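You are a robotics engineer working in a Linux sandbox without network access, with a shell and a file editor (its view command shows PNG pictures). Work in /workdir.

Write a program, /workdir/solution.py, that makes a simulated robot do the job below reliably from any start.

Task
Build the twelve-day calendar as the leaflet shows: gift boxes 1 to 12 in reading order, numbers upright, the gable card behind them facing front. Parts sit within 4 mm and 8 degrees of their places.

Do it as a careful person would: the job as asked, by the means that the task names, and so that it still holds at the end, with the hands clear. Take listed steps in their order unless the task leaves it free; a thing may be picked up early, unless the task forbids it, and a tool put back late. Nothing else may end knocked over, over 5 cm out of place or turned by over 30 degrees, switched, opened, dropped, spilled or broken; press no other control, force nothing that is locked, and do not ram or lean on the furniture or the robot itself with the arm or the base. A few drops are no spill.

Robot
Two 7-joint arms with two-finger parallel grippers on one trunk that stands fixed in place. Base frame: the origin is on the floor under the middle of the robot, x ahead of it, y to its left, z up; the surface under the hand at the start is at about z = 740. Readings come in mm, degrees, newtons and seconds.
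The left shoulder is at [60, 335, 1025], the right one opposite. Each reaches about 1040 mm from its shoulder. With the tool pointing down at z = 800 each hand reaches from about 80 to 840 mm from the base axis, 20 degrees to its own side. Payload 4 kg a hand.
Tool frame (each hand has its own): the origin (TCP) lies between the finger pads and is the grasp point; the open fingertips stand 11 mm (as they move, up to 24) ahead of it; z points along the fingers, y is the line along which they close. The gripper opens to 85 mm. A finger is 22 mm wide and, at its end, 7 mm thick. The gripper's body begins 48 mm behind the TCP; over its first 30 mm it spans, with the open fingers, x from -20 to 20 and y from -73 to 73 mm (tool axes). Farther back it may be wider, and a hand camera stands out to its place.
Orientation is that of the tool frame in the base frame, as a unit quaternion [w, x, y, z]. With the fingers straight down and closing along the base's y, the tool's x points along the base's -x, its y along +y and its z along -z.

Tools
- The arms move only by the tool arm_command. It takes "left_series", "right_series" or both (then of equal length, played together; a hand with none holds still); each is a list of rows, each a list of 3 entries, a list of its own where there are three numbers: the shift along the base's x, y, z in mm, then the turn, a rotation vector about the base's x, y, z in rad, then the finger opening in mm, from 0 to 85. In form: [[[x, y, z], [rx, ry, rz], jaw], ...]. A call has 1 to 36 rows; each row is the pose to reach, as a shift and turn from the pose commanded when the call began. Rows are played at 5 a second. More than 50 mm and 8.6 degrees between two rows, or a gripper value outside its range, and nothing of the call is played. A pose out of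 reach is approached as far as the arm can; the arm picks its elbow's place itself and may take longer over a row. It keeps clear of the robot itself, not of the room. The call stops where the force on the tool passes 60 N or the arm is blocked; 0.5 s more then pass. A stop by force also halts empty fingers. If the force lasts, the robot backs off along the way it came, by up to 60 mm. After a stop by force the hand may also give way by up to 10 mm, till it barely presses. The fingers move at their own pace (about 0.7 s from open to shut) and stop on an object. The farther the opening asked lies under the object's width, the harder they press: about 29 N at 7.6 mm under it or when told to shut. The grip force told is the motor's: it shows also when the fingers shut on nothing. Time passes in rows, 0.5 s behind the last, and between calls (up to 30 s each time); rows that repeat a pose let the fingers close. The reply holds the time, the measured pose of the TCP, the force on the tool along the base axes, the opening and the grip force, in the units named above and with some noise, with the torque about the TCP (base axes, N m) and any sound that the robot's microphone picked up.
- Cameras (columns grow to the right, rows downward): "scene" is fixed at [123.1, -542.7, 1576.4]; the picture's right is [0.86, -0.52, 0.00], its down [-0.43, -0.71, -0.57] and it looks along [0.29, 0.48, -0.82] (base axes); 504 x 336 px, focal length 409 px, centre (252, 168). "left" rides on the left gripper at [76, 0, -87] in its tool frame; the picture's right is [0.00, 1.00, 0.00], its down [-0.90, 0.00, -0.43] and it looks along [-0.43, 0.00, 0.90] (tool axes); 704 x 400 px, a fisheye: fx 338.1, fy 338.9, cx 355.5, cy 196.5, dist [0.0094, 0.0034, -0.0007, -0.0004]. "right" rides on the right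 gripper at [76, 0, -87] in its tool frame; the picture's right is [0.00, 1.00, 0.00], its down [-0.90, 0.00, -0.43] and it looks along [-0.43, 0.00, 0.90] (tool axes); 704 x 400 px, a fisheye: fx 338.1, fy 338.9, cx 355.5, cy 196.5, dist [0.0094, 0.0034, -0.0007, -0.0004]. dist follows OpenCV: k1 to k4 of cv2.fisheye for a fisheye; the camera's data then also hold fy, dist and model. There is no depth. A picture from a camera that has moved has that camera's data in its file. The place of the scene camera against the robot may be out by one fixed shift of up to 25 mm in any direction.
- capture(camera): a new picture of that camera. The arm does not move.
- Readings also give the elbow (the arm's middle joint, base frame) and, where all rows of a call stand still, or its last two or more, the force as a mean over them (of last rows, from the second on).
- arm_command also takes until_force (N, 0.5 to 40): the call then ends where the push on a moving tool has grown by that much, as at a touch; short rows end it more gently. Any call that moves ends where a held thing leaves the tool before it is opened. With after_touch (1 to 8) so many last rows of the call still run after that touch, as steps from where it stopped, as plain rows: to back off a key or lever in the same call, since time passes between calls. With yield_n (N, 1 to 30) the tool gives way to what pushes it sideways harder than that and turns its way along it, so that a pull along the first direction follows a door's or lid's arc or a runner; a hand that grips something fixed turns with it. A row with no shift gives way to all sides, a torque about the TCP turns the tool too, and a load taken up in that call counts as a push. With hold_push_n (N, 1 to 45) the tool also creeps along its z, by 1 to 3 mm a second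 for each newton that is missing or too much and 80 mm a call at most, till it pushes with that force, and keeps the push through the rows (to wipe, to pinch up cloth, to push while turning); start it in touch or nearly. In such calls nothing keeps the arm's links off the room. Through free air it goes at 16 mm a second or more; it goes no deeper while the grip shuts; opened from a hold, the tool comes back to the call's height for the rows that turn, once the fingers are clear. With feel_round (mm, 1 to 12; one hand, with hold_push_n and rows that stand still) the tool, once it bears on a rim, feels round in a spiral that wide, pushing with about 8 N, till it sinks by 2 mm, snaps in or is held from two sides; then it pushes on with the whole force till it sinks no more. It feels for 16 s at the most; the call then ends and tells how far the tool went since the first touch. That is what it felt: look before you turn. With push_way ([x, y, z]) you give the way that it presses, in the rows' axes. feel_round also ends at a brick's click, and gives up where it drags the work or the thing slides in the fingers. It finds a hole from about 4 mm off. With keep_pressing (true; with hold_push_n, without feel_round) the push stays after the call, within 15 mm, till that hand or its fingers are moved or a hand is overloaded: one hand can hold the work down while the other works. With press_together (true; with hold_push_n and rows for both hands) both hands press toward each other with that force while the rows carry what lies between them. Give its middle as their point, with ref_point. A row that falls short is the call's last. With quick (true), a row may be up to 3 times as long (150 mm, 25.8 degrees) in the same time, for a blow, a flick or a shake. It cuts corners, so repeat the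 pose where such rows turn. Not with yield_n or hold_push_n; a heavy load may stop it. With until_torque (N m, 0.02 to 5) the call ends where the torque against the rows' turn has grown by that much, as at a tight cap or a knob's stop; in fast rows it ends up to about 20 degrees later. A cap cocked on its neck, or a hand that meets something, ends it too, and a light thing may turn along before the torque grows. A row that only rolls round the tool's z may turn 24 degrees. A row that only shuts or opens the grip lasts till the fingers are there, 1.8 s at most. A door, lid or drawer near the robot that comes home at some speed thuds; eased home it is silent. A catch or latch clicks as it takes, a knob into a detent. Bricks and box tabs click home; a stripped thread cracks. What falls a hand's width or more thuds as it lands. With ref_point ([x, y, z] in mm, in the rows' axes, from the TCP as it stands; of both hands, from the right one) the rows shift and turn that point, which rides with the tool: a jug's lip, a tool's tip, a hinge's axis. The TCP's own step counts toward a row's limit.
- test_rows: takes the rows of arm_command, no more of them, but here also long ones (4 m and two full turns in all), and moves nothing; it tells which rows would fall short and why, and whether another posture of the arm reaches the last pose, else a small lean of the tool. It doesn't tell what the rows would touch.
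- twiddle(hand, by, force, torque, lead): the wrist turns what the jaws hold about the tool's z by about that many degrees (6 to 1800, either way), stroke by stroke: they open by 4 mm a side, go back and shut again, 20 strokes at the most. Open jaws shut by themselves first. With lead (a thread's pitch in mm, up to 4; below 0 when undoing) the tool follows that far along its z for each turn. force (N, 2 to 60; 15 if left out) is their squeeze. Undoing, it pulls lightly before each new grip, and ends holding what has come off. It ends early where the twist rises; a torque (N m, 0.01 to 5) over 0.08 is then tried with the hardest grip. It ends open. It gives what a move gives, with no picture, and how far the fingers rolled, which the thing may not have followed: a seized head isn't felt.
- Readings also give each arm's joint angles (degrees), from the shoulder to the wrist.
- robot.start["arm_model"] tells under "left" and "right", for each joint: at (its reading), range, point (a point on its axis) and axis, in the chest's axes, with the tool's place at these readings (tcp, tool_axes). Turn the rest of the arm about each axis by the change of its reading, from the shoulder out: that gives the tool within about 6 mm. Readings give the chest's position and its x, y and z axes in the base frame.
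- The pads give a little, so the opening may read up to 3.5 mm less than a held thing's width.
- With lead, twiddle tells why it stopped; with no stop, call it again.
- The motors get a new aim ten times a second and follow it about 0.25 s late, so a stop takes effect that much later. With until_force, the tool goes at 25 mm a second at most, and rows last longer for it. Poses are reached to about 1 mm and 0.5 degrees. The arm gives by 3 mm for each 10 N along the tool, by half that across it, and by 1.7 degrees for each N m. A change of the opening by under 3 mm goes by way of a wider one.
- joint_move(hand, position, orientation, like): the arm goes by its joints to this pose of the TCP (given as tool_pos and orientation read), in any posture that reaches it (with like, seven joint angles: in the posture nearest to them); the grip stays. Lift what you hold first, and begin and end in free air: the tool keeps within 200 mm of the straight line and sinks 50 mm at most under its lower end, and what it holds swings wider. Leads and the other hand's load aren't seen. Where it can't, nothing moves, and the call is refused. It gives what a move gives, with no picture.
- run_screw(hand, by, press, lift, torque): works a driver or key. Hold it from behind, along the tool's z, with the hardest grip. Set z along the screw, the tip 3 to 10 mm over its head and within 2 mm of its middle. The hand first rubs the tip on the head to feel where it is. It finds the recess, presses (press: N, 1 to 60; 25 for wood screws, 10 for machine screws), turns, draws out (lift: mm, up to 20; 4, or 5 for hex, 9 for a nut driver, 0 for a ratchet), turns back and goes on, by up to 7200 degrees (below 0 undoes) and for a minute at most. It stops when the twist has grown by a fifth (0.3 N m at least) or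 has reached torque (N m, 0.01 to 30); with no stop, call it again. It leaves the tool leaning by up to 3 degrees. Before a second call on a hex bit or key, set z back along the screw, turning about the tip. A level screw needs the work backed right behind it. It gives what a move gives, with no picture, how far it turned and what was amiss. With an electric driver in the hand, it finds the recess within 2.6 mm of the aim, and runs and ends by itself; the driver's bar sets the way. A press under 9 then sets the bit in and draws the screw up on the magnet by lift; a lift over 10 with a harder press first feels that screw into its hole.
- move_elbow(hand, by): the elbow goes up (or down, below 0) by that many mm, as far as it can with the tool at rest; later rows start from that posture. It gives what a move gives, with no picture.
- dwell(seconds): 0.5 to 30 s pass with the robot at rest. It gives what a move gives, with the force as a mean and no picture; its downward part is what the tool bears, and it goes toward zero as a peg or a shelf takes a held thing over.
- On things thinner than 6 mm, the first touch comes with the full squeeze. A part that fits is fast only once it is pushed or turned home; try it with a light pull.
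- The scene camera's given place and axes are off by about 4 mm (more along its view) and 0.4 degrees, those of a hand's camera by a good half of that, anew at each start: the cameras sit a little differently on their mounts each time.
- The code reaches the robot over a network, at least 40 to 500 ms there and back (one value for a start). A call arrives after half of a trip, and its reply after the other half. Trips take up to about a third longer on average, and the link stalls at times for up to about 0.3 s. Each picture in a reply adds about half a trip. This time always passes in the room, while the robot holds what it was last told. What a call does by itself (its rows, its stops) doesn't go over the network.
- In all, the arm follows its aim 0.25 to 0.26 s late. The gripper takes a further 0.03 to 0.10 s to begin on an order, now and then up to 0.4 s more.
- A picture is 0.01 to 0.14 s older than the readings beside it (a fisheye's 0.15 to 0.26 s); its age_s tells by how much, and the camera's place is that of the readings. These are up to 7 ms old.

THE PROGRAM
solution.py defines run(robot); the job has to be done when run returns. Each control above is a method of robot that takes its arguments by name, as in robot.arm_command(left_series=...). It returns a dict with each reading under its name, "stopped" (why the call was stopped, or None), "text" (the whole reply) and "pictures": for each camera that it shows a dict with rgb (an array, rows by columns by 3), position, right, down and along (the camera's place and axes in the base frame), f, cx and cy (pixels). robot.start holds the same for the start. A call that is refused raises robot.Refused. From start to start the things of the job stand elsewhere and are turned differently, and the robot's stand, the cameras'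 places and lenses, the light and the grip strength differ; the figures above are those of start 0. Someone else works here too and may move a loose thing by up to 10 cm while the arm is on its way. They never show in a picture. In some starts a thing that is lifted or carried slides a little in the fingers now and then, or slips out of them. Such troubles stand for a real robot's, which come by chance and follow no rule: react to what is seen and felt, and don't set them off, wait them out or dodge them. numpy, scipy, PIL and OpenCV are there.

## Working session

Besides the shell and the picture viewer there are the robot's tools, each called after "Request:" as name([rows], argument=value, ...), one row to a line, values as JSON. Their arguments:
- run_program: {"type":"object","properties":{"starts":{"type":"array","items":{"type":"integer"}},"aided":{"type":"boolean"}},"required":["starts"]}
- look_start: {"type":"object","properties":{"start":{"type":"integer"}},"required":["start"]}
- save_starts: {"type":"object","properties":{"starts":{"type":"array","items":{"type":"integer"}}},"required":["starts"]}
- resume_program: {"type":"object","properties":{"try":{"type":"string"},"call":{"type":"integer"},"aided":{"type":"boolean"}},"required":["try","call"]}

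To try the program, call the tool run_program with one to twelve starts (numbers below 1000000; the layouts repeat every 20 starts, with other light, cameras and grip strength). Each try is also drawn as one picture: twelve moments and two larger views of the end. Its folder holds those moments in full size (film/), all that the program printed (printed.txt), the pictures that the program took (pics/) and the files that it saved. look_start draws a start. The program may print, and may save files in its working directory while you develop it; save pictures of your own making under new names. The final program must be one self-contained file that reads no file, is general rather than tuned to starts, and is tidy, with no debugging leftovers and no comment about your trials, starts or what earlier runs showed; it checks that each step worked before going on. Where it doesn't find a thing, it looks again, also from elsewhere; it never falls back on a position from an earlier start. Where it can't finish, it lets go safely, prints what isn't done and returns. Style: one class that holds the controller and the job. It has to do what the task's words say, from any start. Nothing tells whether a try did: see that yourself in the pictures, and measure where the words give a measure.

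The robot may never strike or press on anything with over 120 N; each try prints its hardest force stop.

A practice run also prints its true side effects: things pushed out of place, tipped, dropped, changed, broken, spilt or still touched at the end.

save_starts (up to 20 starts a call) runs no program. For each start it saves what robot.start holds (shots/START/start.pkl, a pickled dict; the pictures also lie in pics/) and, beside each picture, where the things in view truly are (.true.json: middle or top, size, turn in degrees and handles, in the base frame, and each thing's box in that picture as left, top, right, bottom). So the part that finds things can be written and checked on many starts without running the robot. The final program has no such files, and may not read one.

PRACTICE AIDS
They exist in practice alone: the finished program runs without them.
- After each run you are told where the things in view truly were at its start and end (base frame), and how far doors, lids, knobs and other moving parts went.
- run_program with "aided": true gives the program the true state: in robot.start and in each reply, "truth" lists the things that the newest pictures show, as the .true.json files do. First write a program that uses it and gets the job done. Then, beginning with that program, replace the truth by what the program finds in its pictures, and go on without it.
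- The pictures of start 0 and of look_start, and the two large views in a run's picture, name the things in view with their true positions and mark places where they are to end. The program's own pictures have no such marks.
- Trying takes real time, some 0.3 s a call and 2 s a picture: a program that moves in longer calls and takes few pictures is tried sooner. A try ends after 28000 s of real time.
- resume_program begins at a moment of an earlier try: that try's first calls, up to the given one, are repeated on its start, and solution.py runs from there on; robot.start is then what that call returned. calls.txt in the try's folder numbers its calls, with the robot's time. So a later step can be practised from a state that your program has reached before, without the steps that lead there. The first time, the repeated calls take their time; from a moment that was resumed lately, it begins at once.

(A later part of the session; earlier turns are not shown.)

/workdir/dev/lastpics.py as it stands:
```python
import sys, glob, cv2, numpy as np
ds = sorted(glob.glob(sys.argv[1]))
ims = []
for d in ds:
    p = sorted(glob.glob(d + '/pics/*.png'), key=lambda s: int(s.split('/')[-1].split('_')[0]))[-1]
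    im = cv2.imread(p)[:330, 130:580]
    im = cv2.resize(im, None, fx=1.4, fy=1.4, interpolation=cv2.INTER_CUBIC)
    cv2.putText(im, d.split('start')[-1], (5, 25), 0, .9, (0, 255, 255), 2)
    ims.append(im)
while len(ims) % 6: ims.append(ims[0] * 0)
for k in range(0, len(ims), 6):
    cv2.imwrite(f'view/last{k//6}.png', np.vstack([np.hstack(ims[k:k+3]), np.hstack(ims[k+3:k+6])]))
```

Request:
run_program(starts=[124,125,126,127,128,129,130,131,132,133,134,135])

```text
start 124: the program ran to its end; ended at 644 s after 343 calls; force stops 0; side effects: none; picture: runs/029_start124/film.png
truly, at the start (base frame, mm): calendar frame middle [532.0, 9.0, 764.0], turned 164.0 degrees; long divider middle [517.0, 281.0, 773.0], turned -91.0 degrees; long divider middle [567.0, 281.0, 773.0], turned -91.0 degrees; short divider middle [367.0, 284.0, 773.0], turned -91.0 degrees; short divider middle [417.0, 283.0, 773.0], turned -91.0 degrees; short divider middle [467.0, 282.0, 773.0], turned -91.0 degrees; gable card middle [617.0, 280.0, 812.0], turned -91.0 degrees; gift box middle [600.0, -230.0, 769.0], turned -96.0 degrees; gift box middle [439.0, -308.0, 769.0], turned -91.0 degrees; gift box middle [369.0, -109.0, 769.0], turned 88.0 degrees; gift box middle [520.0, -229.0, 769.0], turned -92.0 degrees; gift box middle [356.0, -171.0, 769.0], turned -87.0 degrees; gift box middle [441.0, -148.0, 769.0], turned -93.0 degrees; gift box middle [599.0, -310.0, 769.0], turned -178.0 degrees; gift box middle [519.0, -309.0, 769.0], turned -94.0 degrees; gift box middle [440.0, -228.0, 769.0], turned -89.0 degrees
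truly, at the end (base frame, mm): calendar frame middle [533.0, 7.0, 764.0], turned 163.0 degrees; long divider middle [528.0, -10.0, 767.0], turned 163.0 degrees; long divider middle [542.0, 37.0, 767.0], turned 163.0 degrees; short divider middle [488.0, 27.0, 767.0], turned -107.0 degrees; short divider middle [535.0, 13.0, 767.0], turned -107.0 degrees; short divider middle [582.0, -1.0, 767.0], turned -107.0 degrees; gable card middle [511.0, -67.0, 806.0], turned 163.0 degrees; gift box middle [591.0, -55.0, 775.0], turned 164.0 degrees; gift box middle [545.0, -41.0, 775.0], turned 164.0 degrees; gift box middle [497.0, -27.0, 775.0], turned 164.0 degrees; gift box middle [450.0, -14.0, 775.0], turned 163.0 degrees; gift box middle [605.0, -8.0, 775.0], turned 164.0 degrees; gift box middle [559.0, 6.0, 775.0], turned 163.0 degrees; gift box middle [510.0, 19.0, 775.0], turned 164.0 degrees; gift box middle [464.0, 35.0, 775.0], turned 163.0 degrees; gift box middle [618.0, 40.0, 775.0], turned 163.0 degrees
The calendar is built.

start 125: the program ran to its end; ended at 714 s after 357 calls; force stops 0; side effects: none; picture: runs/029_start125/film.png
truly, at the start (base frame, mm): calendar frame middle [583.0, -14.0, 764.0], turned -89.0 degrees; long divider middle [561.0, 241.0, 773.0], turned -89.0 degrees; long divider middle [611.0, 242.0, 773.0], turned -89.0 degrees; short divider middle [411.0, 237.0, 773.0], turned -89.0 degrees; short divider middle [461.0, 239.0, 773.0], turned -89.0 degrees; short divider middle [511.0, 240.0, 773.0], turned -89.0 degrees; gable card middle [661.0, 243.0, 812.0], turned -89.0 degrees; gift box middle [663.0, -267.0, 769.0], turned -94.0 degrees; gift box middle [505.0, -351.0, 769.0], turned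 -89.0 degrees; gift box middle [413.0, -78.0, 769.0], turned 6.0 degrees; gift box middle [568.0, -259.0, 769.0], turned -124.0 degrees; gift box middle [417.0, -218.0, 769.0], turned -85.0 degrees; gift box middle [501.0, -191.0, 769.0], turned -91.0 degrees; gift box middle [665.0, -347.0, 769.0], turned -176.0 degrees; gift box middle [585.0, -349.0, 769.0], turned -92.0 degrees; gift box middle [503.0, -271.0, 769.0], turned -87.0 degrees
truly, at the end (base frame, mm): calendar frame middle [579.0, -17.0, 764.0], turned -88.0 degrees; long divider middle [598.0, -16.0, 767.0], turned -88.0 degrees; long divider middle [548.0, -18.0, 767.0], turned -88.0 degrees; short divider middle [575.0, -66.0, 767.0], turned -178.0 degrees; short divider middle [573.0, -17.0, 767.0], turned -178.0 degrees; short divider middle [571.0, 33.0, 767.0], turned -178.0 degrees; gable card middle [656.0, -14.0, 806.0], turned -88.0 degrees; gift box middle [619.0, 59.0, 775.0], turned -88.0 degrees; gift box middle [621.0, 9.0, 775.0], turned -88.0 degrees; gift box middle [624.0, -38.0, 775.0], turned -87.0 degrees; gift box middle [626.0, -88.0, 775.0], turned -88.0 degrees; gift box middle [570.0, 57.0, 775.0], turned -88.0 degrees; gift box middle [573.0, 7.0, 775.0], turned -88.0 degrees; gift box middle [574.0, -41.0, 775.0], turned -88.0 degrees; gift box middle [577.0, -89.0, 775.0], turned -89.0 degrees; gift box middle [522.0, 55.0, 775.0], turned -88.0 degrees
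The calendar is built.

start 126: the program ran to its end; ended at 656 s after 359 calls; force stops 0; side effects: none; picture: runs/029_start126/film.png
truly, at the start (base frame, mm): calendar frame middle [577.0, 68.0, 764.0], turned -92.0 degrees; long divider middle [568.0, 323.0, 773.0], turned -92.0 degrees; long divider middle [618.0, 322.0, 773.0], turned -92.0 degrees; short divider middle [418.0, 327.0, 773.0], turned -92.0 degrees; short divider middle [468.0, 326.0, 773.0], turned -92.0 degrees; short divider middle [518.0, 325.0, 773.0], turned -92.0 degrees; gable card middle [668.0, 321.0, 812.0], turned -92.0 degrees; gift box middle [644.0, -189.0, 769.0], turned -97.0 degrees; gift box middle [482.0, -264.0, 769.0], turned -92.0 degrees; gift box middle [402.0, -20.0, 769.0], turned 76.0 degrees; gift box middle [564.0, -187.0, 769.0], turned -93.0 degrees; gift box middle [401.0, -127.0, 769.0], turned -88.0 degrees; gift box middle [486.0, -105.0, 769.0], turned -94.0 degrees; gift box middle [642.0, -269.0, 769.0], turned -179.0 degrees; gift box middle [547.0, -253.0, 769.0], turned -55.0 degrees; gift box middle [484.0, -184.0, 769.0], turned -90.0 degrees
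truly, at the end (base frame, mm): calendar frame middle [574.0, 70.0, 764.0], turned -91.0 degrees; long divider middle [592.0, 69.0, 767.0], turned -91.0 degrees; long divider middle [544.0, 70.0, 767.0], turned -91.0 degrees; short divider middle [567.0, 21.0, 767.0], turned 179.0 degrees; short divider middle [568.0, 69.0, 767.0], turned 179.0 degrees; short divider middle [569.0, 119.0, 767.0], turned 179.0 degrees; gable card middle [651.0, 68.0, 806.0], turned -91.0 degrees; gift box middle [618.0, 143.0, 775.0], turned -91.0 degrees; gift box middle [618.0, 93.0, 775.0], turned -91.0 degrees; gift box middle [618.0, 44.0, 775.0], turned -91.0 degrees; gift box middle [615.0, -5.0, 775.0], turned -91.0 degrees; gift box middle [570.0, 143.0, 775.0], turned -91.0 degrees; gift box middle [568.0, 94.0, 775.0], turned -91.0 degrees; gift box middle [568.0, 44.0, 775.0], turned -92.0 degrees; gift box middle [567.0, -3.0, 775.0], turned -92.0 degrees; gift box middle [521.0, 144.0, 775.0], turned -91.0 degrees
Trouble: a part has slipped out of the fingers.
The calendar is built.

start 127: the program ran to its end; ended at 676 s after 362 calls; force stops 0; side effects: none; picture: runs/029_start127/film.png
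truly, at the start (base frame, mm): calendar frame middle [577.0, -85.0, 764.0], turned -88.0 degrees; long divider middle [552.0, 170.0, 773.0], turned -88.0 degrees; long divider middle [602.0, 171.0, 773.0], turned -88.0 degrees; short divider middle [402.0, 165.0, 773.0], turned -88.0 degrees; short divider middle [452.0, 166.0, 773.0], turned -88.0 degrees; short divider middle [502.0, 168.0, 773.0], turned -88.0 degrees; gable card middle [652.0, 173.0, 812.0], turned -88.0 degrees; gift box middle [659.0, -337.0, 769.0], turned -93.0 degrees; gift box middle [502.0, -422.0, 769.0], turned -88.0 degrees; gift box middle [407.0, -185.0, 769.0], turned -19.0 degrees; gift box middle [579.0, -340.0, 769.0], turned -89.0 degrees; gift box middle [412.0, -290.0, 769.0], turned -84.0 degrees; gift box middle [496.0, -262.0, 769.0], turned -90.0 degrees; gift box middle [662.0, -417.0, 769.0], turned -175.0 degrees; gift box middle [582.0, -420.0, 769.0], turned -91.0 degrees; gift box middle [510.0, -340.0, 769.0], turned 87.0 degrees
truly, at the end (base frame, mm): calendar frame middle [578.0, -83.0, 764.0], turned -88.0 degrees; long divider middle [596.0, -82.0, 767.0], turned -88.0 degrees; long divider middle [547.0, -84.0, 767.0], turned -88.0 degrees; short divider middle [572.0, -133.0, 767.0], turned 2.0 degrees; short divider middle [571.0, -83.0, 767.0], turned -178.0 degrees; short divider middle [569.0, -34.0, 767.0], turned -178.0 degrees; gable card middle [655.0, -80.0, 806.0], turned -88.0 degrees; gift box middle [617.0, -8.0, 775.0], turned -88.0 degrees; gift box middle [620.0, -58.0, 775.0], turned -88.0 degrees; gift box middle [621.0, -105.0, 775.0], turned -88.0 degrees; gift box middle [623.0, -156.0, 775.0], turned -88.0 degrees; gift box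 middle [569.0, -11.0, 775.0], turned -88.0 degrees; gift box middle [571.0, -58.0, 775.0], turned -87.0 degrees; gift box middle [572.0, -107.0, 775.0], turned -90.0 degrees; gift box middle [574.0, -156.0, 775.0], turned -88.0 degrees; gift box middle [521.0, -12.0, 775.0], turned -88.0 degrees
Trouble: a part has slipped out of the fingers.
The calendar is built.

start 128: the program ran to its end; ended at 644 s after 349 calls; force stops 0; side effects: none; picture: runs/029_start128/film.png
truly, at the start (base frame, mm): calendar frame middle [622.0, 21.0, 764.0], turned -89.0 degrees; long divider middle [601.0, 276.0, 773.0], turned -89.0 degrees; long divider middle [651.0, 277.0, 773.0], turned -89.0 degrees; short divider middle [451.0, 273.0, 773.0], turned -89.0 degrees; short divider middle [501.0, 274.0, 773.0], turned -89.0 degrees; short divider middle [551.0, 275.0, 773.0], turned -89.0 degrees; gable card middle [701.0, 278.0, 812.0], turned -89.0 degrees; gift box middle [693.0, -237.0, 769.0], turned 154.0 degrees; gift box middle [543.0, -315.0, 769.0], turned -89.0 degrees; gift box middle [445.0, -107.0, 769.0], turned -170.0 degrees; gift box middle [621.0, -234.0, 769.0], turned -90.0 degrees; gift box middle [455.0, -182.0, 769.0], turned -85.0 degrees; gift box middle [540.0, -155.0, 769.0], turned -91.0 degrees; gift box middle [703.0, -312.0, 769.0], turned -176.0 degrees; gift box middle [608.0, -330.0, 769.0], turned -137.0 degrees; gift box middle [541.0, -235.0, 769.0], turned -87.0 degrees
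truly, at the end (base frame, mm): calendar frame middle [624.0, 20.0, 764.0], turned -89.0 degrees; long divider middle [642.0, 21.0, 767.0], turned -89.0 degrees; long divider middle [593.0, 20.0, 767.0], turned -89.0 degrees; short divider middle [619.0, -29.0, 767.0], turned -179.0 degrees; short divider middle [618.0, 20.0, 767.0], turned -179.0 degrees; short divider middle [617.0, 70.0, 767.0], turned -179.0 degrees; gable card middle [701.0, 23.0, 806.0], turned -89.0 degrees; gift box middle [665.0, 94.0, 775.0], turned -89.0 degrees; gift box middle [665.0, 47.0, 775.0], turned -89.0 degrees; gift box middle [667.0, -4.0, 775.0], turned -88.0 degrees; gift box middle [669.0, -53.0, 775.0], turned -89.0 degrees; gift box middle [616.0, 93.0, 775.0], turned -89.0 degrees; gift box middle [618.0, 45.0, 775.0], turned -91.0 degrees; gift box middle [619.0, -5.0, 775.0], turned -88.0 degrees; gift box middle [620.0, -53.0, 775.0], turned -87.0 degrees; gift box middle [567.0, 93.0, 775.0], turned -89.0 degrees
The calendar is built.

start 129: the program ran to its end; ended at 678 s after 360 calls; force stops 0; side effects: none; picture: runs/029_start129/film.png
truly, at the start (base frame, mm): calendar frame middle [564.0, 58.0, 764.0], turned 2.0 degrees; long divider middle [546.0, 260.0, 773.0], turned -88.0 degrees; long divider middle [596.0, 262.0, 773.0], turned -88.0 degrees; short divider middle [396.0, 255.0, 773.0], turned -88.0 degrees; short divider middle [446.0, 257.0, 773.0], turned -88.0 degrees; short divider middle [496.0, 259.0, 773.0], turned -88.0 degrees; gable card middle [646.0, 264.0, 812.0], turned -88.0 degrees; gift box middle [654.0, -246.0, 769.0], turned -93.0 degrees; gift box middle [497.0, -332.0, 769.0], turned -88.0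 degrees; gift box middle [391.0, -87.0, 769.0], turned -42.0 degrees; gift box middle [574.0, -249.0, 769.0], turned -89.0 degrees; gift box middle [407.0, -200.0, 769.0], turned -84.0 degrees; gift box middle [491.0, -172.0, 769.0], turned -90.0 degrees; gift box middle [656.0, -326.0, 769.0], turned -175.0 degrees; gift box middle [576.0, -329.0, 769.0], turned -91.0 degrees; gift box middle [494.0, -252.0, 769.0], turned -86.0 degrees
truly, at the end (base frame, mm): calendar frame middle [569.0, 58.0, 764.0], turned 2.0 degrees; long divider middle [569.0, 77.0, 767.0], turned -178.0 degrees; long divider middle [570.0, 28.0, 767.0], turned -178.0 degrees; short divider middle [618.0, 53.0, 767.0], turned -88.0 degrees; short divider middle [570.0, 52.0, 767.0], turned -88.0 degrees; short divider middle [521.0, 50.0, 767.0], turned -88.0 degrees; gable card middle [568.0, 135.0, 806.0], turned 2.0 degrees; gift box middle [495.0, 99.0, 775.0], turned 2.0 degrees; gift box middle [542.0, 100.0, 775.0], turned 2.0 degrees; gift box middle [592.0, 102.0, 775.0], turned 2.0 degrees; gift box middle [641.0, 102.0, 775.0], turned 2.0 degrees; gift box middle [497.0, 49.0, 775.0], turned 2.0 degrees; gift box middle [546.0, 50.0, 775.0], turned 1.0 degrees; gift box middle [594.0, 53.0, 775.0], turned 2.0 degrees; gift box middle [642.0, 53.0, 775.0], turned 2.0 degrees; gift box middle [499.0, 1.0, 775.0], turned 2.0 degrees
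The calendar is built.

start 130: the program ran to its end; ended at 629 s after 354 calls; force stops 0; side effects: none; picture: runs/029_start130/film.png
truly, at the start (base frame, mm): calendar frame middle [550.0, -69.0, 764.0], turned 0.0 degrees; long divider middle [497.0, 182.0, 773.0], turned -87.0 degrees; long divider middle [547.0, 184.0, 773.0], turned -87.0 degrees; short divider middle [348.0, 176.0, 773.0], turned -87.0 degrees; short divider middle [398.0, 178.0, 773.0], turned -87.0 degrees; short divider middle [448.0, 180.0, 773.0], turned -87.0 degrees; gable card middle [597.0, 187.0, 812.0], turned -87.0 degrees; gift box middle [610.0, -323.0, 769.0], turned -92.0 degrees; gift box middle [453.0, -410.0, 769.0], turned -87.0 degrees; gift box middle [356.0, -139.0, 769.0], turned 8.0 degrees; gift box middle [544.0, -327.0, 769.0], turned 9.0 degrees; gift box middle [363.0, -279.0, 769.0], turned -83.0 degrees; gift box middle [446.0, -250.0, 769.0], turned -89.0 degrees; gift box middle [613.0, -403.0, 769.0], turned -174.0 degrees; gift box middle [533.0, -407.0, 769.0], turned -90.0 degrees; gift box middle [466.0, -315.0, 769.0], turned 103.0 degrees
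truly, at the end (base frame, mm): calendar frame middle [548.0, -70.0, 764.0], turned 1.0 degrees; long divider middle [548.0, -51.0, 767.0], turned -179.0 degrees; long divider middle [549.0, -100.0, 767.0], turned -179.0 degrees; short divider middle [597.0, -75.0, 767.0], turned -89.0 degrees; short divider middle [549.0, -75.0, 767.0], turned -89.0 degrees; short divider middle [499.0, -76.0, 767.0], turned -89.0 degrees; gable card middle [548.0, 8.0, 806.0], turned 1.0 degrees; gift box middle [475.0, -27.0, 775.0], turned 1.0 degrees; gift box middle [524.0, -27.0, 775.0], turned 1.0 degrees; gift box middle [573.0, -26.0, 775.0], turned 1.0 degrees; gift box middle [619.0, -25.0, 775.0], turned 1.0 degrees; gift box middle [476.0, -76.0, 775.0], turned 1.0 degrees; gift box middle [524.0, -75.0, 775.0], turned 0.0 degrees; gift box middle [573.0, -75.0, 775.0], turned 1.0 degrees; gift box middle [621.0, -75.0, 775.0], turned 1.0 degrees; gift box middle [476.0, -127.0, 775.0], turned 0.0 degrees
The calendar is built.

start 131: the program ran to its end; ended at 827 s after 393 calls; force stops 0; side effects: none; picture: runs/029_start131/film.png
truly, at the start (base frame, mm): calendar frame middle [487.0, -54.0, 764.0], turned -85.0 degrees; long divider middle [451.0, 204.0, 773.0], turned -89.0 degrees; long divider middle [501.0, 205.0, 773.0], turned -89.0 degrees; short divider middle [301.0, 202.0, 773.0], turned -89.0 degrees; short divider middle [351.0, 203.0, 773.0], turned -89.0 degrees; short divider middle [401.0, 203.0, 773.0], turned -89.0 degrees; gable card middle [551.0, 205.0, 812.0], turned -89.0 degrees; gift box middle [548.0, -305.0, 769.0], turned -94.0 degrees; gift box middle [389.0, -387.0, 769.0], turned -89.0 degrees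; gift box middle [305.0, -164.0, 769.0], turned 81.0 degrees; gift box middle [468.0, -306.0, 769.0], turned -90.0 degrees; gift box middle [303.0, -253.0, 769.0], turned -85.0 degrees; gift box middle [387.0, -227.0, 769.0], turned -91.0 degrees; gift box middle [568.0, -383.0, 769.0], turned 115.0 degrees; gift box middle [454.0, -370.0, 769.0], turned -111.0 degrees; gift box middle [388.0, -307.0, 769.0], turned -87.0 degrees
truly, at the end (base frame, mm): calendar frame middle [487.0, -75.0, 764.0], turned -79.0 degrees; long divider middle [506.0, -71.0, 767.0], turned -79.0 degrees; long divider middle [457.0, -80.0, 767.0], turned -79.0 degrees; short divider middle [490.0, -124.0, 767.0], turned 11.0 degrees; short divider middle [481.0, -76.0, 767.0], turned -169.0 degrees; short divider middle [472.0, -28.0, 767.0], turned -169.0 degrees; gable card middle [563.0, -60.0, 806.0], turned -79.0 degrees; gift box middle [515.0, 7.0, 775.0], turned -79.0 degrees; gift box middle [523.0, -42.0, 775.0], turned -79.0 degrees; gift box middle [534.0, -90.0, 775.0], turned -79.0 degrees; gift box middle [543.0, -139.0, 775.0], turned -79.0 degrees; gift box middle [466.0, -5.0, 775.0], turned -79.0 degrees; gift box middle [477.0, -52.0, 775.0], turned -79.0 degrees; gift box middle [487.0, -100.0, 775.0], turned -79.0 degrees; gift box middle [494.0, -147.0, 775.0], turned -79.0 degrees; gift box middle [420.0, -12.0, 775.0], turned -79.0 degrees
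Trouble: the long divider does not go into its slot.
The calendar is built.

start 132: the program ran to its end; ended at 650 s after 345 calls; force stops 0; side effects: none; picture: runs/029_start132/film.png
truly, at the start (base frame, mm): calendar frame middle [581.0, 73.0, 764.0], turned -92.0 degrees; long divider middle [573.0, 328.0, 773.0], turned -92.0 degrees; long divider middle [623.0, 327.0, 773.0], turned -92.0 degrees; short divider middle [423.0, 333.0, 773.0], turned -92.0 degrees; short divider middle [473.0, 331.0, 773.0], turned -92.0 degrees; short divider middle [523.0, 330.0, 773.0], turned -92.0 degrees; gable card middle [672.0, 326.0, 812.0], turned -92.0 degrees; gift box middle [648.0, -184.0, 769.0], turned -97.0 degrees; gift box middle [473.0, -251.0, 769.0], turned 11.0 degrees; gift box middle [406.0, -9.0, 769.0], turned -11.0 degrees; gift box middle [568.0, -182.0, 769.0], turned -93.0 degrees; gift box middle [405.0, -122.0, 769.0], turned -88.0 degrees; gift box middle [471.0, -82.0, 769.0], turned -178.0 degrees; gift box middle [646.0, -264.0, 769.0], turned -179.0 degrees; gift box middle [566.0, -262.0, 769.0], turned -95.0 degrees; gift box middle [488.0, -180.0, 769.0], turned -90.0 degrees
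truly, at the end (base frame, mm): calendar frame middle [580.0, 75.0, 764.0], turned -91.0 degrees; long divider middle [598.0, 74.0, 767.0], turned -91.0 degrees; long divider middle [549.0, 75.0, 767.0], turned -91.0 degrees; short divider middle [573.0, 25.0, 767.0], turned 179.0 degrees; short divider middle [574.0, 75.0, 767.0], turned 179.0 degrees; short divider middle [575.0, 124.0, 767.0], turned 179.0 degrees; gable card middle [657.0, 74.0, 806.0], turned -91.0 degrees; gift box middle [625.0, 149.0, 775.0], turned -91.0 degrees; gift box middle [624.0, 98.0, 775.0], turned -91.0 degrees; gift box middle [623.0, 49.0, 775.0], turned -91.0 degrees; gift box middle [622.0, 0.0, 775.0], turned -91.0 degrees; gift box middle [576.0, 149.0, 775.0], turned -91.0 degrees; gift box middle [575.0, 98.0, 775.0], turned -89.0 degrees; gift box middle [574.0, 50.0, 775.0], turned -90.0 degrees; gift box middle [572.0, 1.0, 775.0], turned -90.0 degrees; gift box middle [525.0, 149.0, 775.0], turned -91.0 degrees
The calendar is built.

start 133: the program ran to its end; ended at 634 s after 336 calls; force stops 0; side effects: none; picture: runs/029_start133/film.png
truly, at the start (base frame, mm): calendar frame middle [480.0, 28.0, 764.0], turned -92.0 degrees; long divider middle [471.0, 284.0, 773.0], turned -92.0 degrees; long divider middle [521.0, 282.0, 773.0], turned -92.0 degrees; short divider middle [321.0, 288.0, 773.0], turned -92.0 degrees; short divider middle [371.0, 286.0, 773.0], turned -92.0 degrees; short divider middle [421.0, 285.0, 773.0], turned -92.0 degrees; gable card middle [571.0, 281.0, 812.0], turned -92.0 degrees; gift box middle [538.0, -243.0, 769.0], turned 10.0 degrees; gift box middle [385.0, -304.0, 769.0], turned -92.0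 degrees; gift box middle [290.0, -98.0, 769.0], turned -68.0 degrees; gift box middle [467.0, -226.0, 769.0], turned -93.0 degrees; gift box middle [304.0, -167.0, 769.0], turned -88.0 degrees; gift box middle [389.0, -144.0, 769.0], turned -94.0 degrees; gift box middle [545.0, -309.0, 769.0], turned -179.0 degrees; gift box middle [465.0, -306.0, 769.0], turned -95.0 degrees; gift box middle [367.0, -236.0, 769.0], turned -71.0 degrees
truly, at the end (base frame, mm): calendar frame middle [482.0, 30.0, 764.0], turned -92.0 degrees; long divider middle [500.0, 29.0, 767.0], turned -92.0 degrees; long divider middle [451.0, 31.0, 767.0], turned -92.0 degrees; short divider middle [475.0, -19.0, 767.0], turned 179.0 degrees; short divider middle [476.0, 30.0, 767.0], turned 178.0 degrees; short divider middle [477.0, 79.0, 767.0], turned 178.0 degrees; gable card middle [559.0, 28.0, 806.0], turned -92.0 degrees; gift box middle [527.0, 103.0, 775.0], turned -91.0 degrees; gift box middle [526.0, 53.0, 775.0], turned -92.0 degrees; gift box middle [525.0, 4.0, 775.0], turned -92.0 degrees; gift box middle [523.0, -44.0, 775.0], turned -92.0 degrees; gift box middle [478.0, 104.0, 775.0], turned -92.0 degrees; gift box middle [478.0, 55.0, 775.0], turned -91.0 degrees; gift box middle [475.0, 7.0, 775.0], turned -91.0 degrees; gift box middle [474.0, -43.0, 775.0], turned -93.0 degrees; gift box middle [430.0, 104.0, 775.0], turned -92.0 degrees
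The calendar is built.

start 134: the program ran to its end; ended at 641 s after 336 calls; force stops 0; side effects: none; picture: runs/029_start134/film.png
truly, at the start (base frame, mm): calendar frame middle [536.0, 38.0, 764.0], turned -99.0 degrees; long divider middle [525.0, 271.0, 773.0], turned -91.0 degrees; long divider middle [575.0, 271.0, 773.0], turned -91.0 degrees; short divider middle [375.0, 273.0, 773.0], turned -91.0 degrees; short divider middle [425.0, 273.0, 773.0], turned -91.0 degrees; short divider middle [475.0, 272.0, 773.0], turned -91.0 degrees; gable card middle [625.0, 270.0, 812.0], turned -91.0 degrees; gift box middle [596.0, -237.0, 769.0], turned 5.0 degrees; gift box middle [448.0, -318.0, 769.0], turned -91.0 degrees; gift box middle [360.0, -71.0, 769.0], turned 34.0 degrees; gift box middle [529.0, -239.0, 769.0], turned -92.0 degrees; gift box middle [352.0, -173.0, 769.0], turned -72.0 degrees; gift box middle [450.0, -158.0, 769.0], turned -93.0 degrees; gift box middle [608.0, -320.0, 769.0], turned -178.0 degrees; gift box middle [528.0, -319.0, 769.0], turned -94.0 degrees; gift box middle [449.0, -238.0, 769.0], turned -89.0 degrees
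truly, at the end (base frame, mm): calendar frame middle [538.0, 39.0, 764.0], turned -99.0 degrees; long divider middle [556.0, 36.0, 767.0], turned -99.0 degrees; long divider middle [507.0, 44.0, 767.0], turned -99.0 degrees; short divider middle [524.0, -8.0, 767.0], turned 171.0 degrees; short divider middle [532.0, 40.0, 767.0], turned 171.0 degrees; short divider middle [539.0, 88.0, 767.0], turned 171.0 degrees; gable card middle [614.0, 28.0, 806.0], turned -99.0 degrees; gift box middle [592.0, 107.0, 775.0], turned -99.0 degrees; gift box middle [585.0, 57.0, 775.0], turned -99.0 degrees; gift box middle [577.0, 9.0, 775.0], turned -99.0 degrees; gift box middle [569.0, -39.0, 775.0], turned -99.0 degrees; gift box middle [543.0, 114.0, 775.0], turned -99.0 degrees; gift box middle [536.0, 65.0, 775.0], turned -98.0 degrees; gift box middle [528.0, 16.0, 775.0], turned -99.0 degrees; gift box middle [521.0, -33.0, 775.0], turned -100.0 degrees; gift box middle [495.0, 121.0, 775.0], turned -99.0 degrees
The calendar is built.

start 135: the program ran to its end; ended at 654 s after 346 calls; force stops 0; side effects: none; picture: runs/029_start135/film.png
truly, at the start (base frame, mm): calendar frame middle [559.0, 124.0, 764.0], turned -2.0 degrees; long divider middle [501.0, 356.0, 773.0], turned -90.0 degrees; long divider middle [551.0, 356.0, 773.0], turned -90.0 degrees; short divider middle [351.0, 356.0, 773.0], turned -90.0 degrees; short divider middle [401.0, 356.0, 773.0], turned -90.0 degrees; short divider middle [451.0, 356.0, 773.0], turned -90.0 degrees; gable card middle [601.0, 355.0, 812.0], turned -90.0 degrees; gift box middle [590.0, -154.0, 769.0], turned -95.0 degrees; gift box middle [430.0, -234.0, 769.0], turned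 -90.0 degrees; gift box middle [345.0, 41.0, 769.0], turned 5.0 degrees; gift box middle [510.0, -154.0, 769.0], turned -91.0 degrees; gift box middle [327.0, -84.0, 769.0], turned 46.0 degrees; gift box middle [436.0, -86.0, 769.0], turned 102.0 degrees; gift box middle [590.0, -234.0, 769.0], turned -177.0 degrees; gift box middle [516.0, -223.0, 769.0], turned -176.0 degrees; gift box middle [430.0, -154.0, 769.0], turned -88.0 degrees
truly, at the end (base frame, mm): calendar frame middle [563.0, 127.0, 764.0], turned -2.0 degrees; long divider middle [564.0, 145.0, 767.0], turned 178.0 degrees; long divider middle [562.0, 96.0, 767.0], turned 178.0 degrees; short divider middle [612.0, 119.0, 767.0], turned -92.0 degrees; short divider middle [563.0, 120.0, 767.0], turned -92.0 degrees; short divider middle [514.0, 122.0, 767.0], turned -92.0 degrees; gable card middle [566.0, 204.0, 806.0], turned -2.0 degrees; gift box middle [493.0, 172.0, 775.0], turned -2.0 degrees; gift box middle [541.0, 171.0, 775.0], turned -2.0 degrees; gift box middle [589.0, 169.0, 775.0], turned -2.0 degrees; gift box middle [639.0, 167.0, 775.0], turned -2.0 degrees; gift box middle [490.0, 123.0, 775.0], turned -2.0 degrees; gift box middle [539.0, 122.0, 775.0], turned -4.0 degrees; gift box middle [588.0, 120.0, 775.0], turned 0.0 degrees; gift box middle [637.0, 117.0, 775.0], turned -1.0 degrees; gift box middle [489.0, 74.0, 775.0], turned -2.0 degrees
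The calendar is built.
```

```bash
cd /workdir; cmp <(cat src/*.py) solution.py && echo same; python3 dev/lastpics.py 'runs/029_*'; ls view/last*; wc -l solution.py; ls runs | tail -20
```

```text
same
view/last0.png
view/last1.png
view/last2.png
1869 solution.py
026_start57
027_start61
027_start62
027_start64
027_start69
027_start76
027_start78
028_start76
029_start124
029_start125
029_start126
029_start127
029_start128
029_start129
029_start130
029_start131
029_start132
029_start133
029_start134
029_start135
```

View /workdir/view/last0.png

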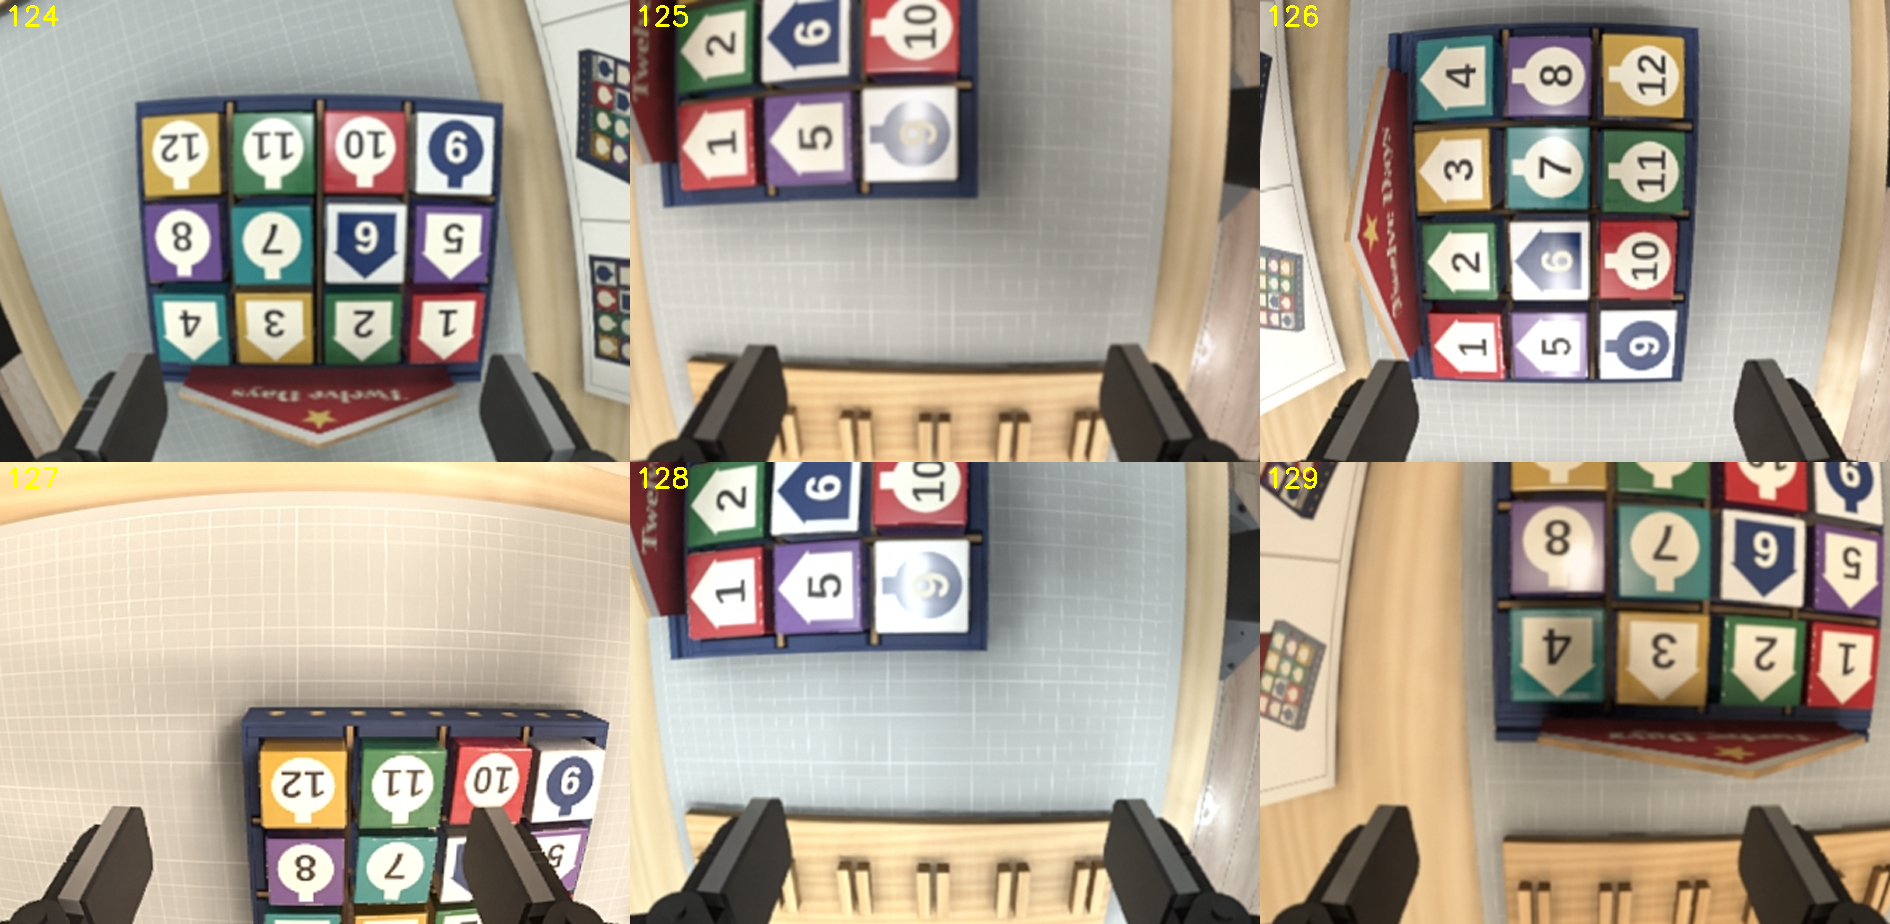

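View /workdir/view/last1.png

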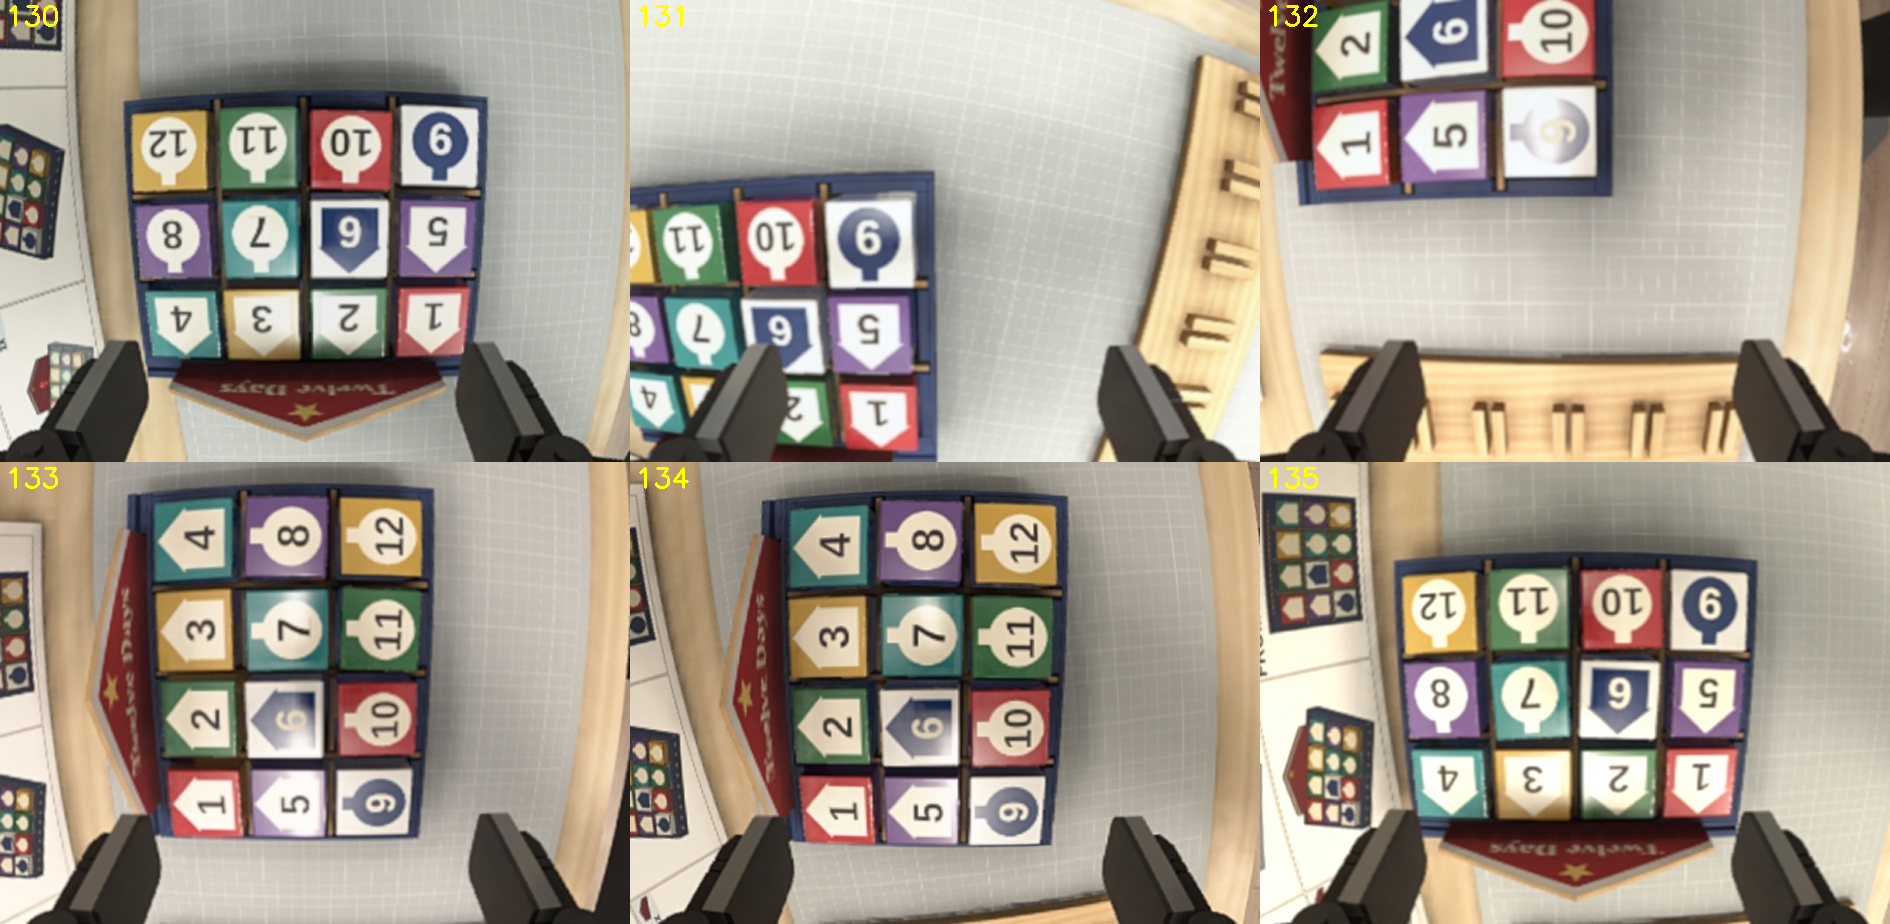

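```bash
cd /workdir; ls -la view/last*; cat dev/lastpics.py; ls runs/029_start131; cat runs/029_start131/printed.txt
```

```text
-rw-r--r-- 1 agent agent 2459305 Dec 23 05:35 view/last0.png
-rw-r--r-- 1 agent agent 2523713 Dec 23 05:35 view/last1.png
-rw-r--r-- 1 agent agent 1726126 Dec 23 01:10 view/last2.png
import sys, glob, cv2, numpy as np
ds = sorted(glob.glob(sys.argv[1]))
ims = []
for d in ds:
    p = sorted(glob.glob(d + '/pics/*.png'), key=lambda s: int(s.split('/')[-1].split('_')[0]))[-1]
    im = cv2.imread(p)[:330, 130:580]
    im = cv2.resize(im, None, fx=1.4, fy=1.4, interpolation=cv2.INTER_CUBIC)
    cv2.putText(im, d.split('start')[-1], (5, 25), 0, .9, (0, 255, 255), 2)
    ims.append(im)
while len(ims) % 6: ims.append(ims[0] * 0)
for k in range(0, len(ims), 6):
    cv2.imwrite(f'view/last{k//6}.png', np.vstack([np.hstack(ims[k:k+3]), np.hstack(ims[k+3:k+6])]))
calls.txt
film
film.png
pics
printed.txt
solution.py
Trouble: the long divider does not go into its slot.
The calendar is built.
```

```bash
cd /workdir; for s in 125 127 128 129 131 132; do echo $s $(ls runs/029_start$s/pics/*.png | sed 's/.*\///' | sort -n | tail -5); done; python3 - <<'E'
import glob, cv2, numpy as np
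ims=[]
for s in (125,127,128,129,131,132):
    ps = sorted(glob.glob(f'runs/029_start{s}/pics/*.png'), key=lambda s: int(s.split('/')[-1].split('_')[0]))
    im = cv2.imread(ps[-2])[:330,130:580]
    im = cv2.resize(im, None, fx=1.4, fy=1.4, interpolation=cv2.INTER_CUBIC)
    cv2.putText(im, str(s), (5, 25), 0, .9, (0, 255, 255), 2)
    ims.append(im)
cv2.imwrite('view/prev.png', np.vstack([np.hstack(ims[:3]), np.hstack(ims[3:])]))
E
```

```text
125 378_right.png 383_left.png 392_left.png 401_left.png 403_left.png
127 383_left.png 391_left.png 401_left.png 403_left.png 405_left.png
128 367_right.png 373_left.png 381_left.png 391_left.png 393_left.png
129 394_left.png 396_left.png 398_left.png 400_left.png 403_left.png
131 414_right.png 419_left.png 428_left.png 437_left.png 439_left.png
132 361_right.png 367_left.png 375_left.png 385_left.png 387_left.png
```

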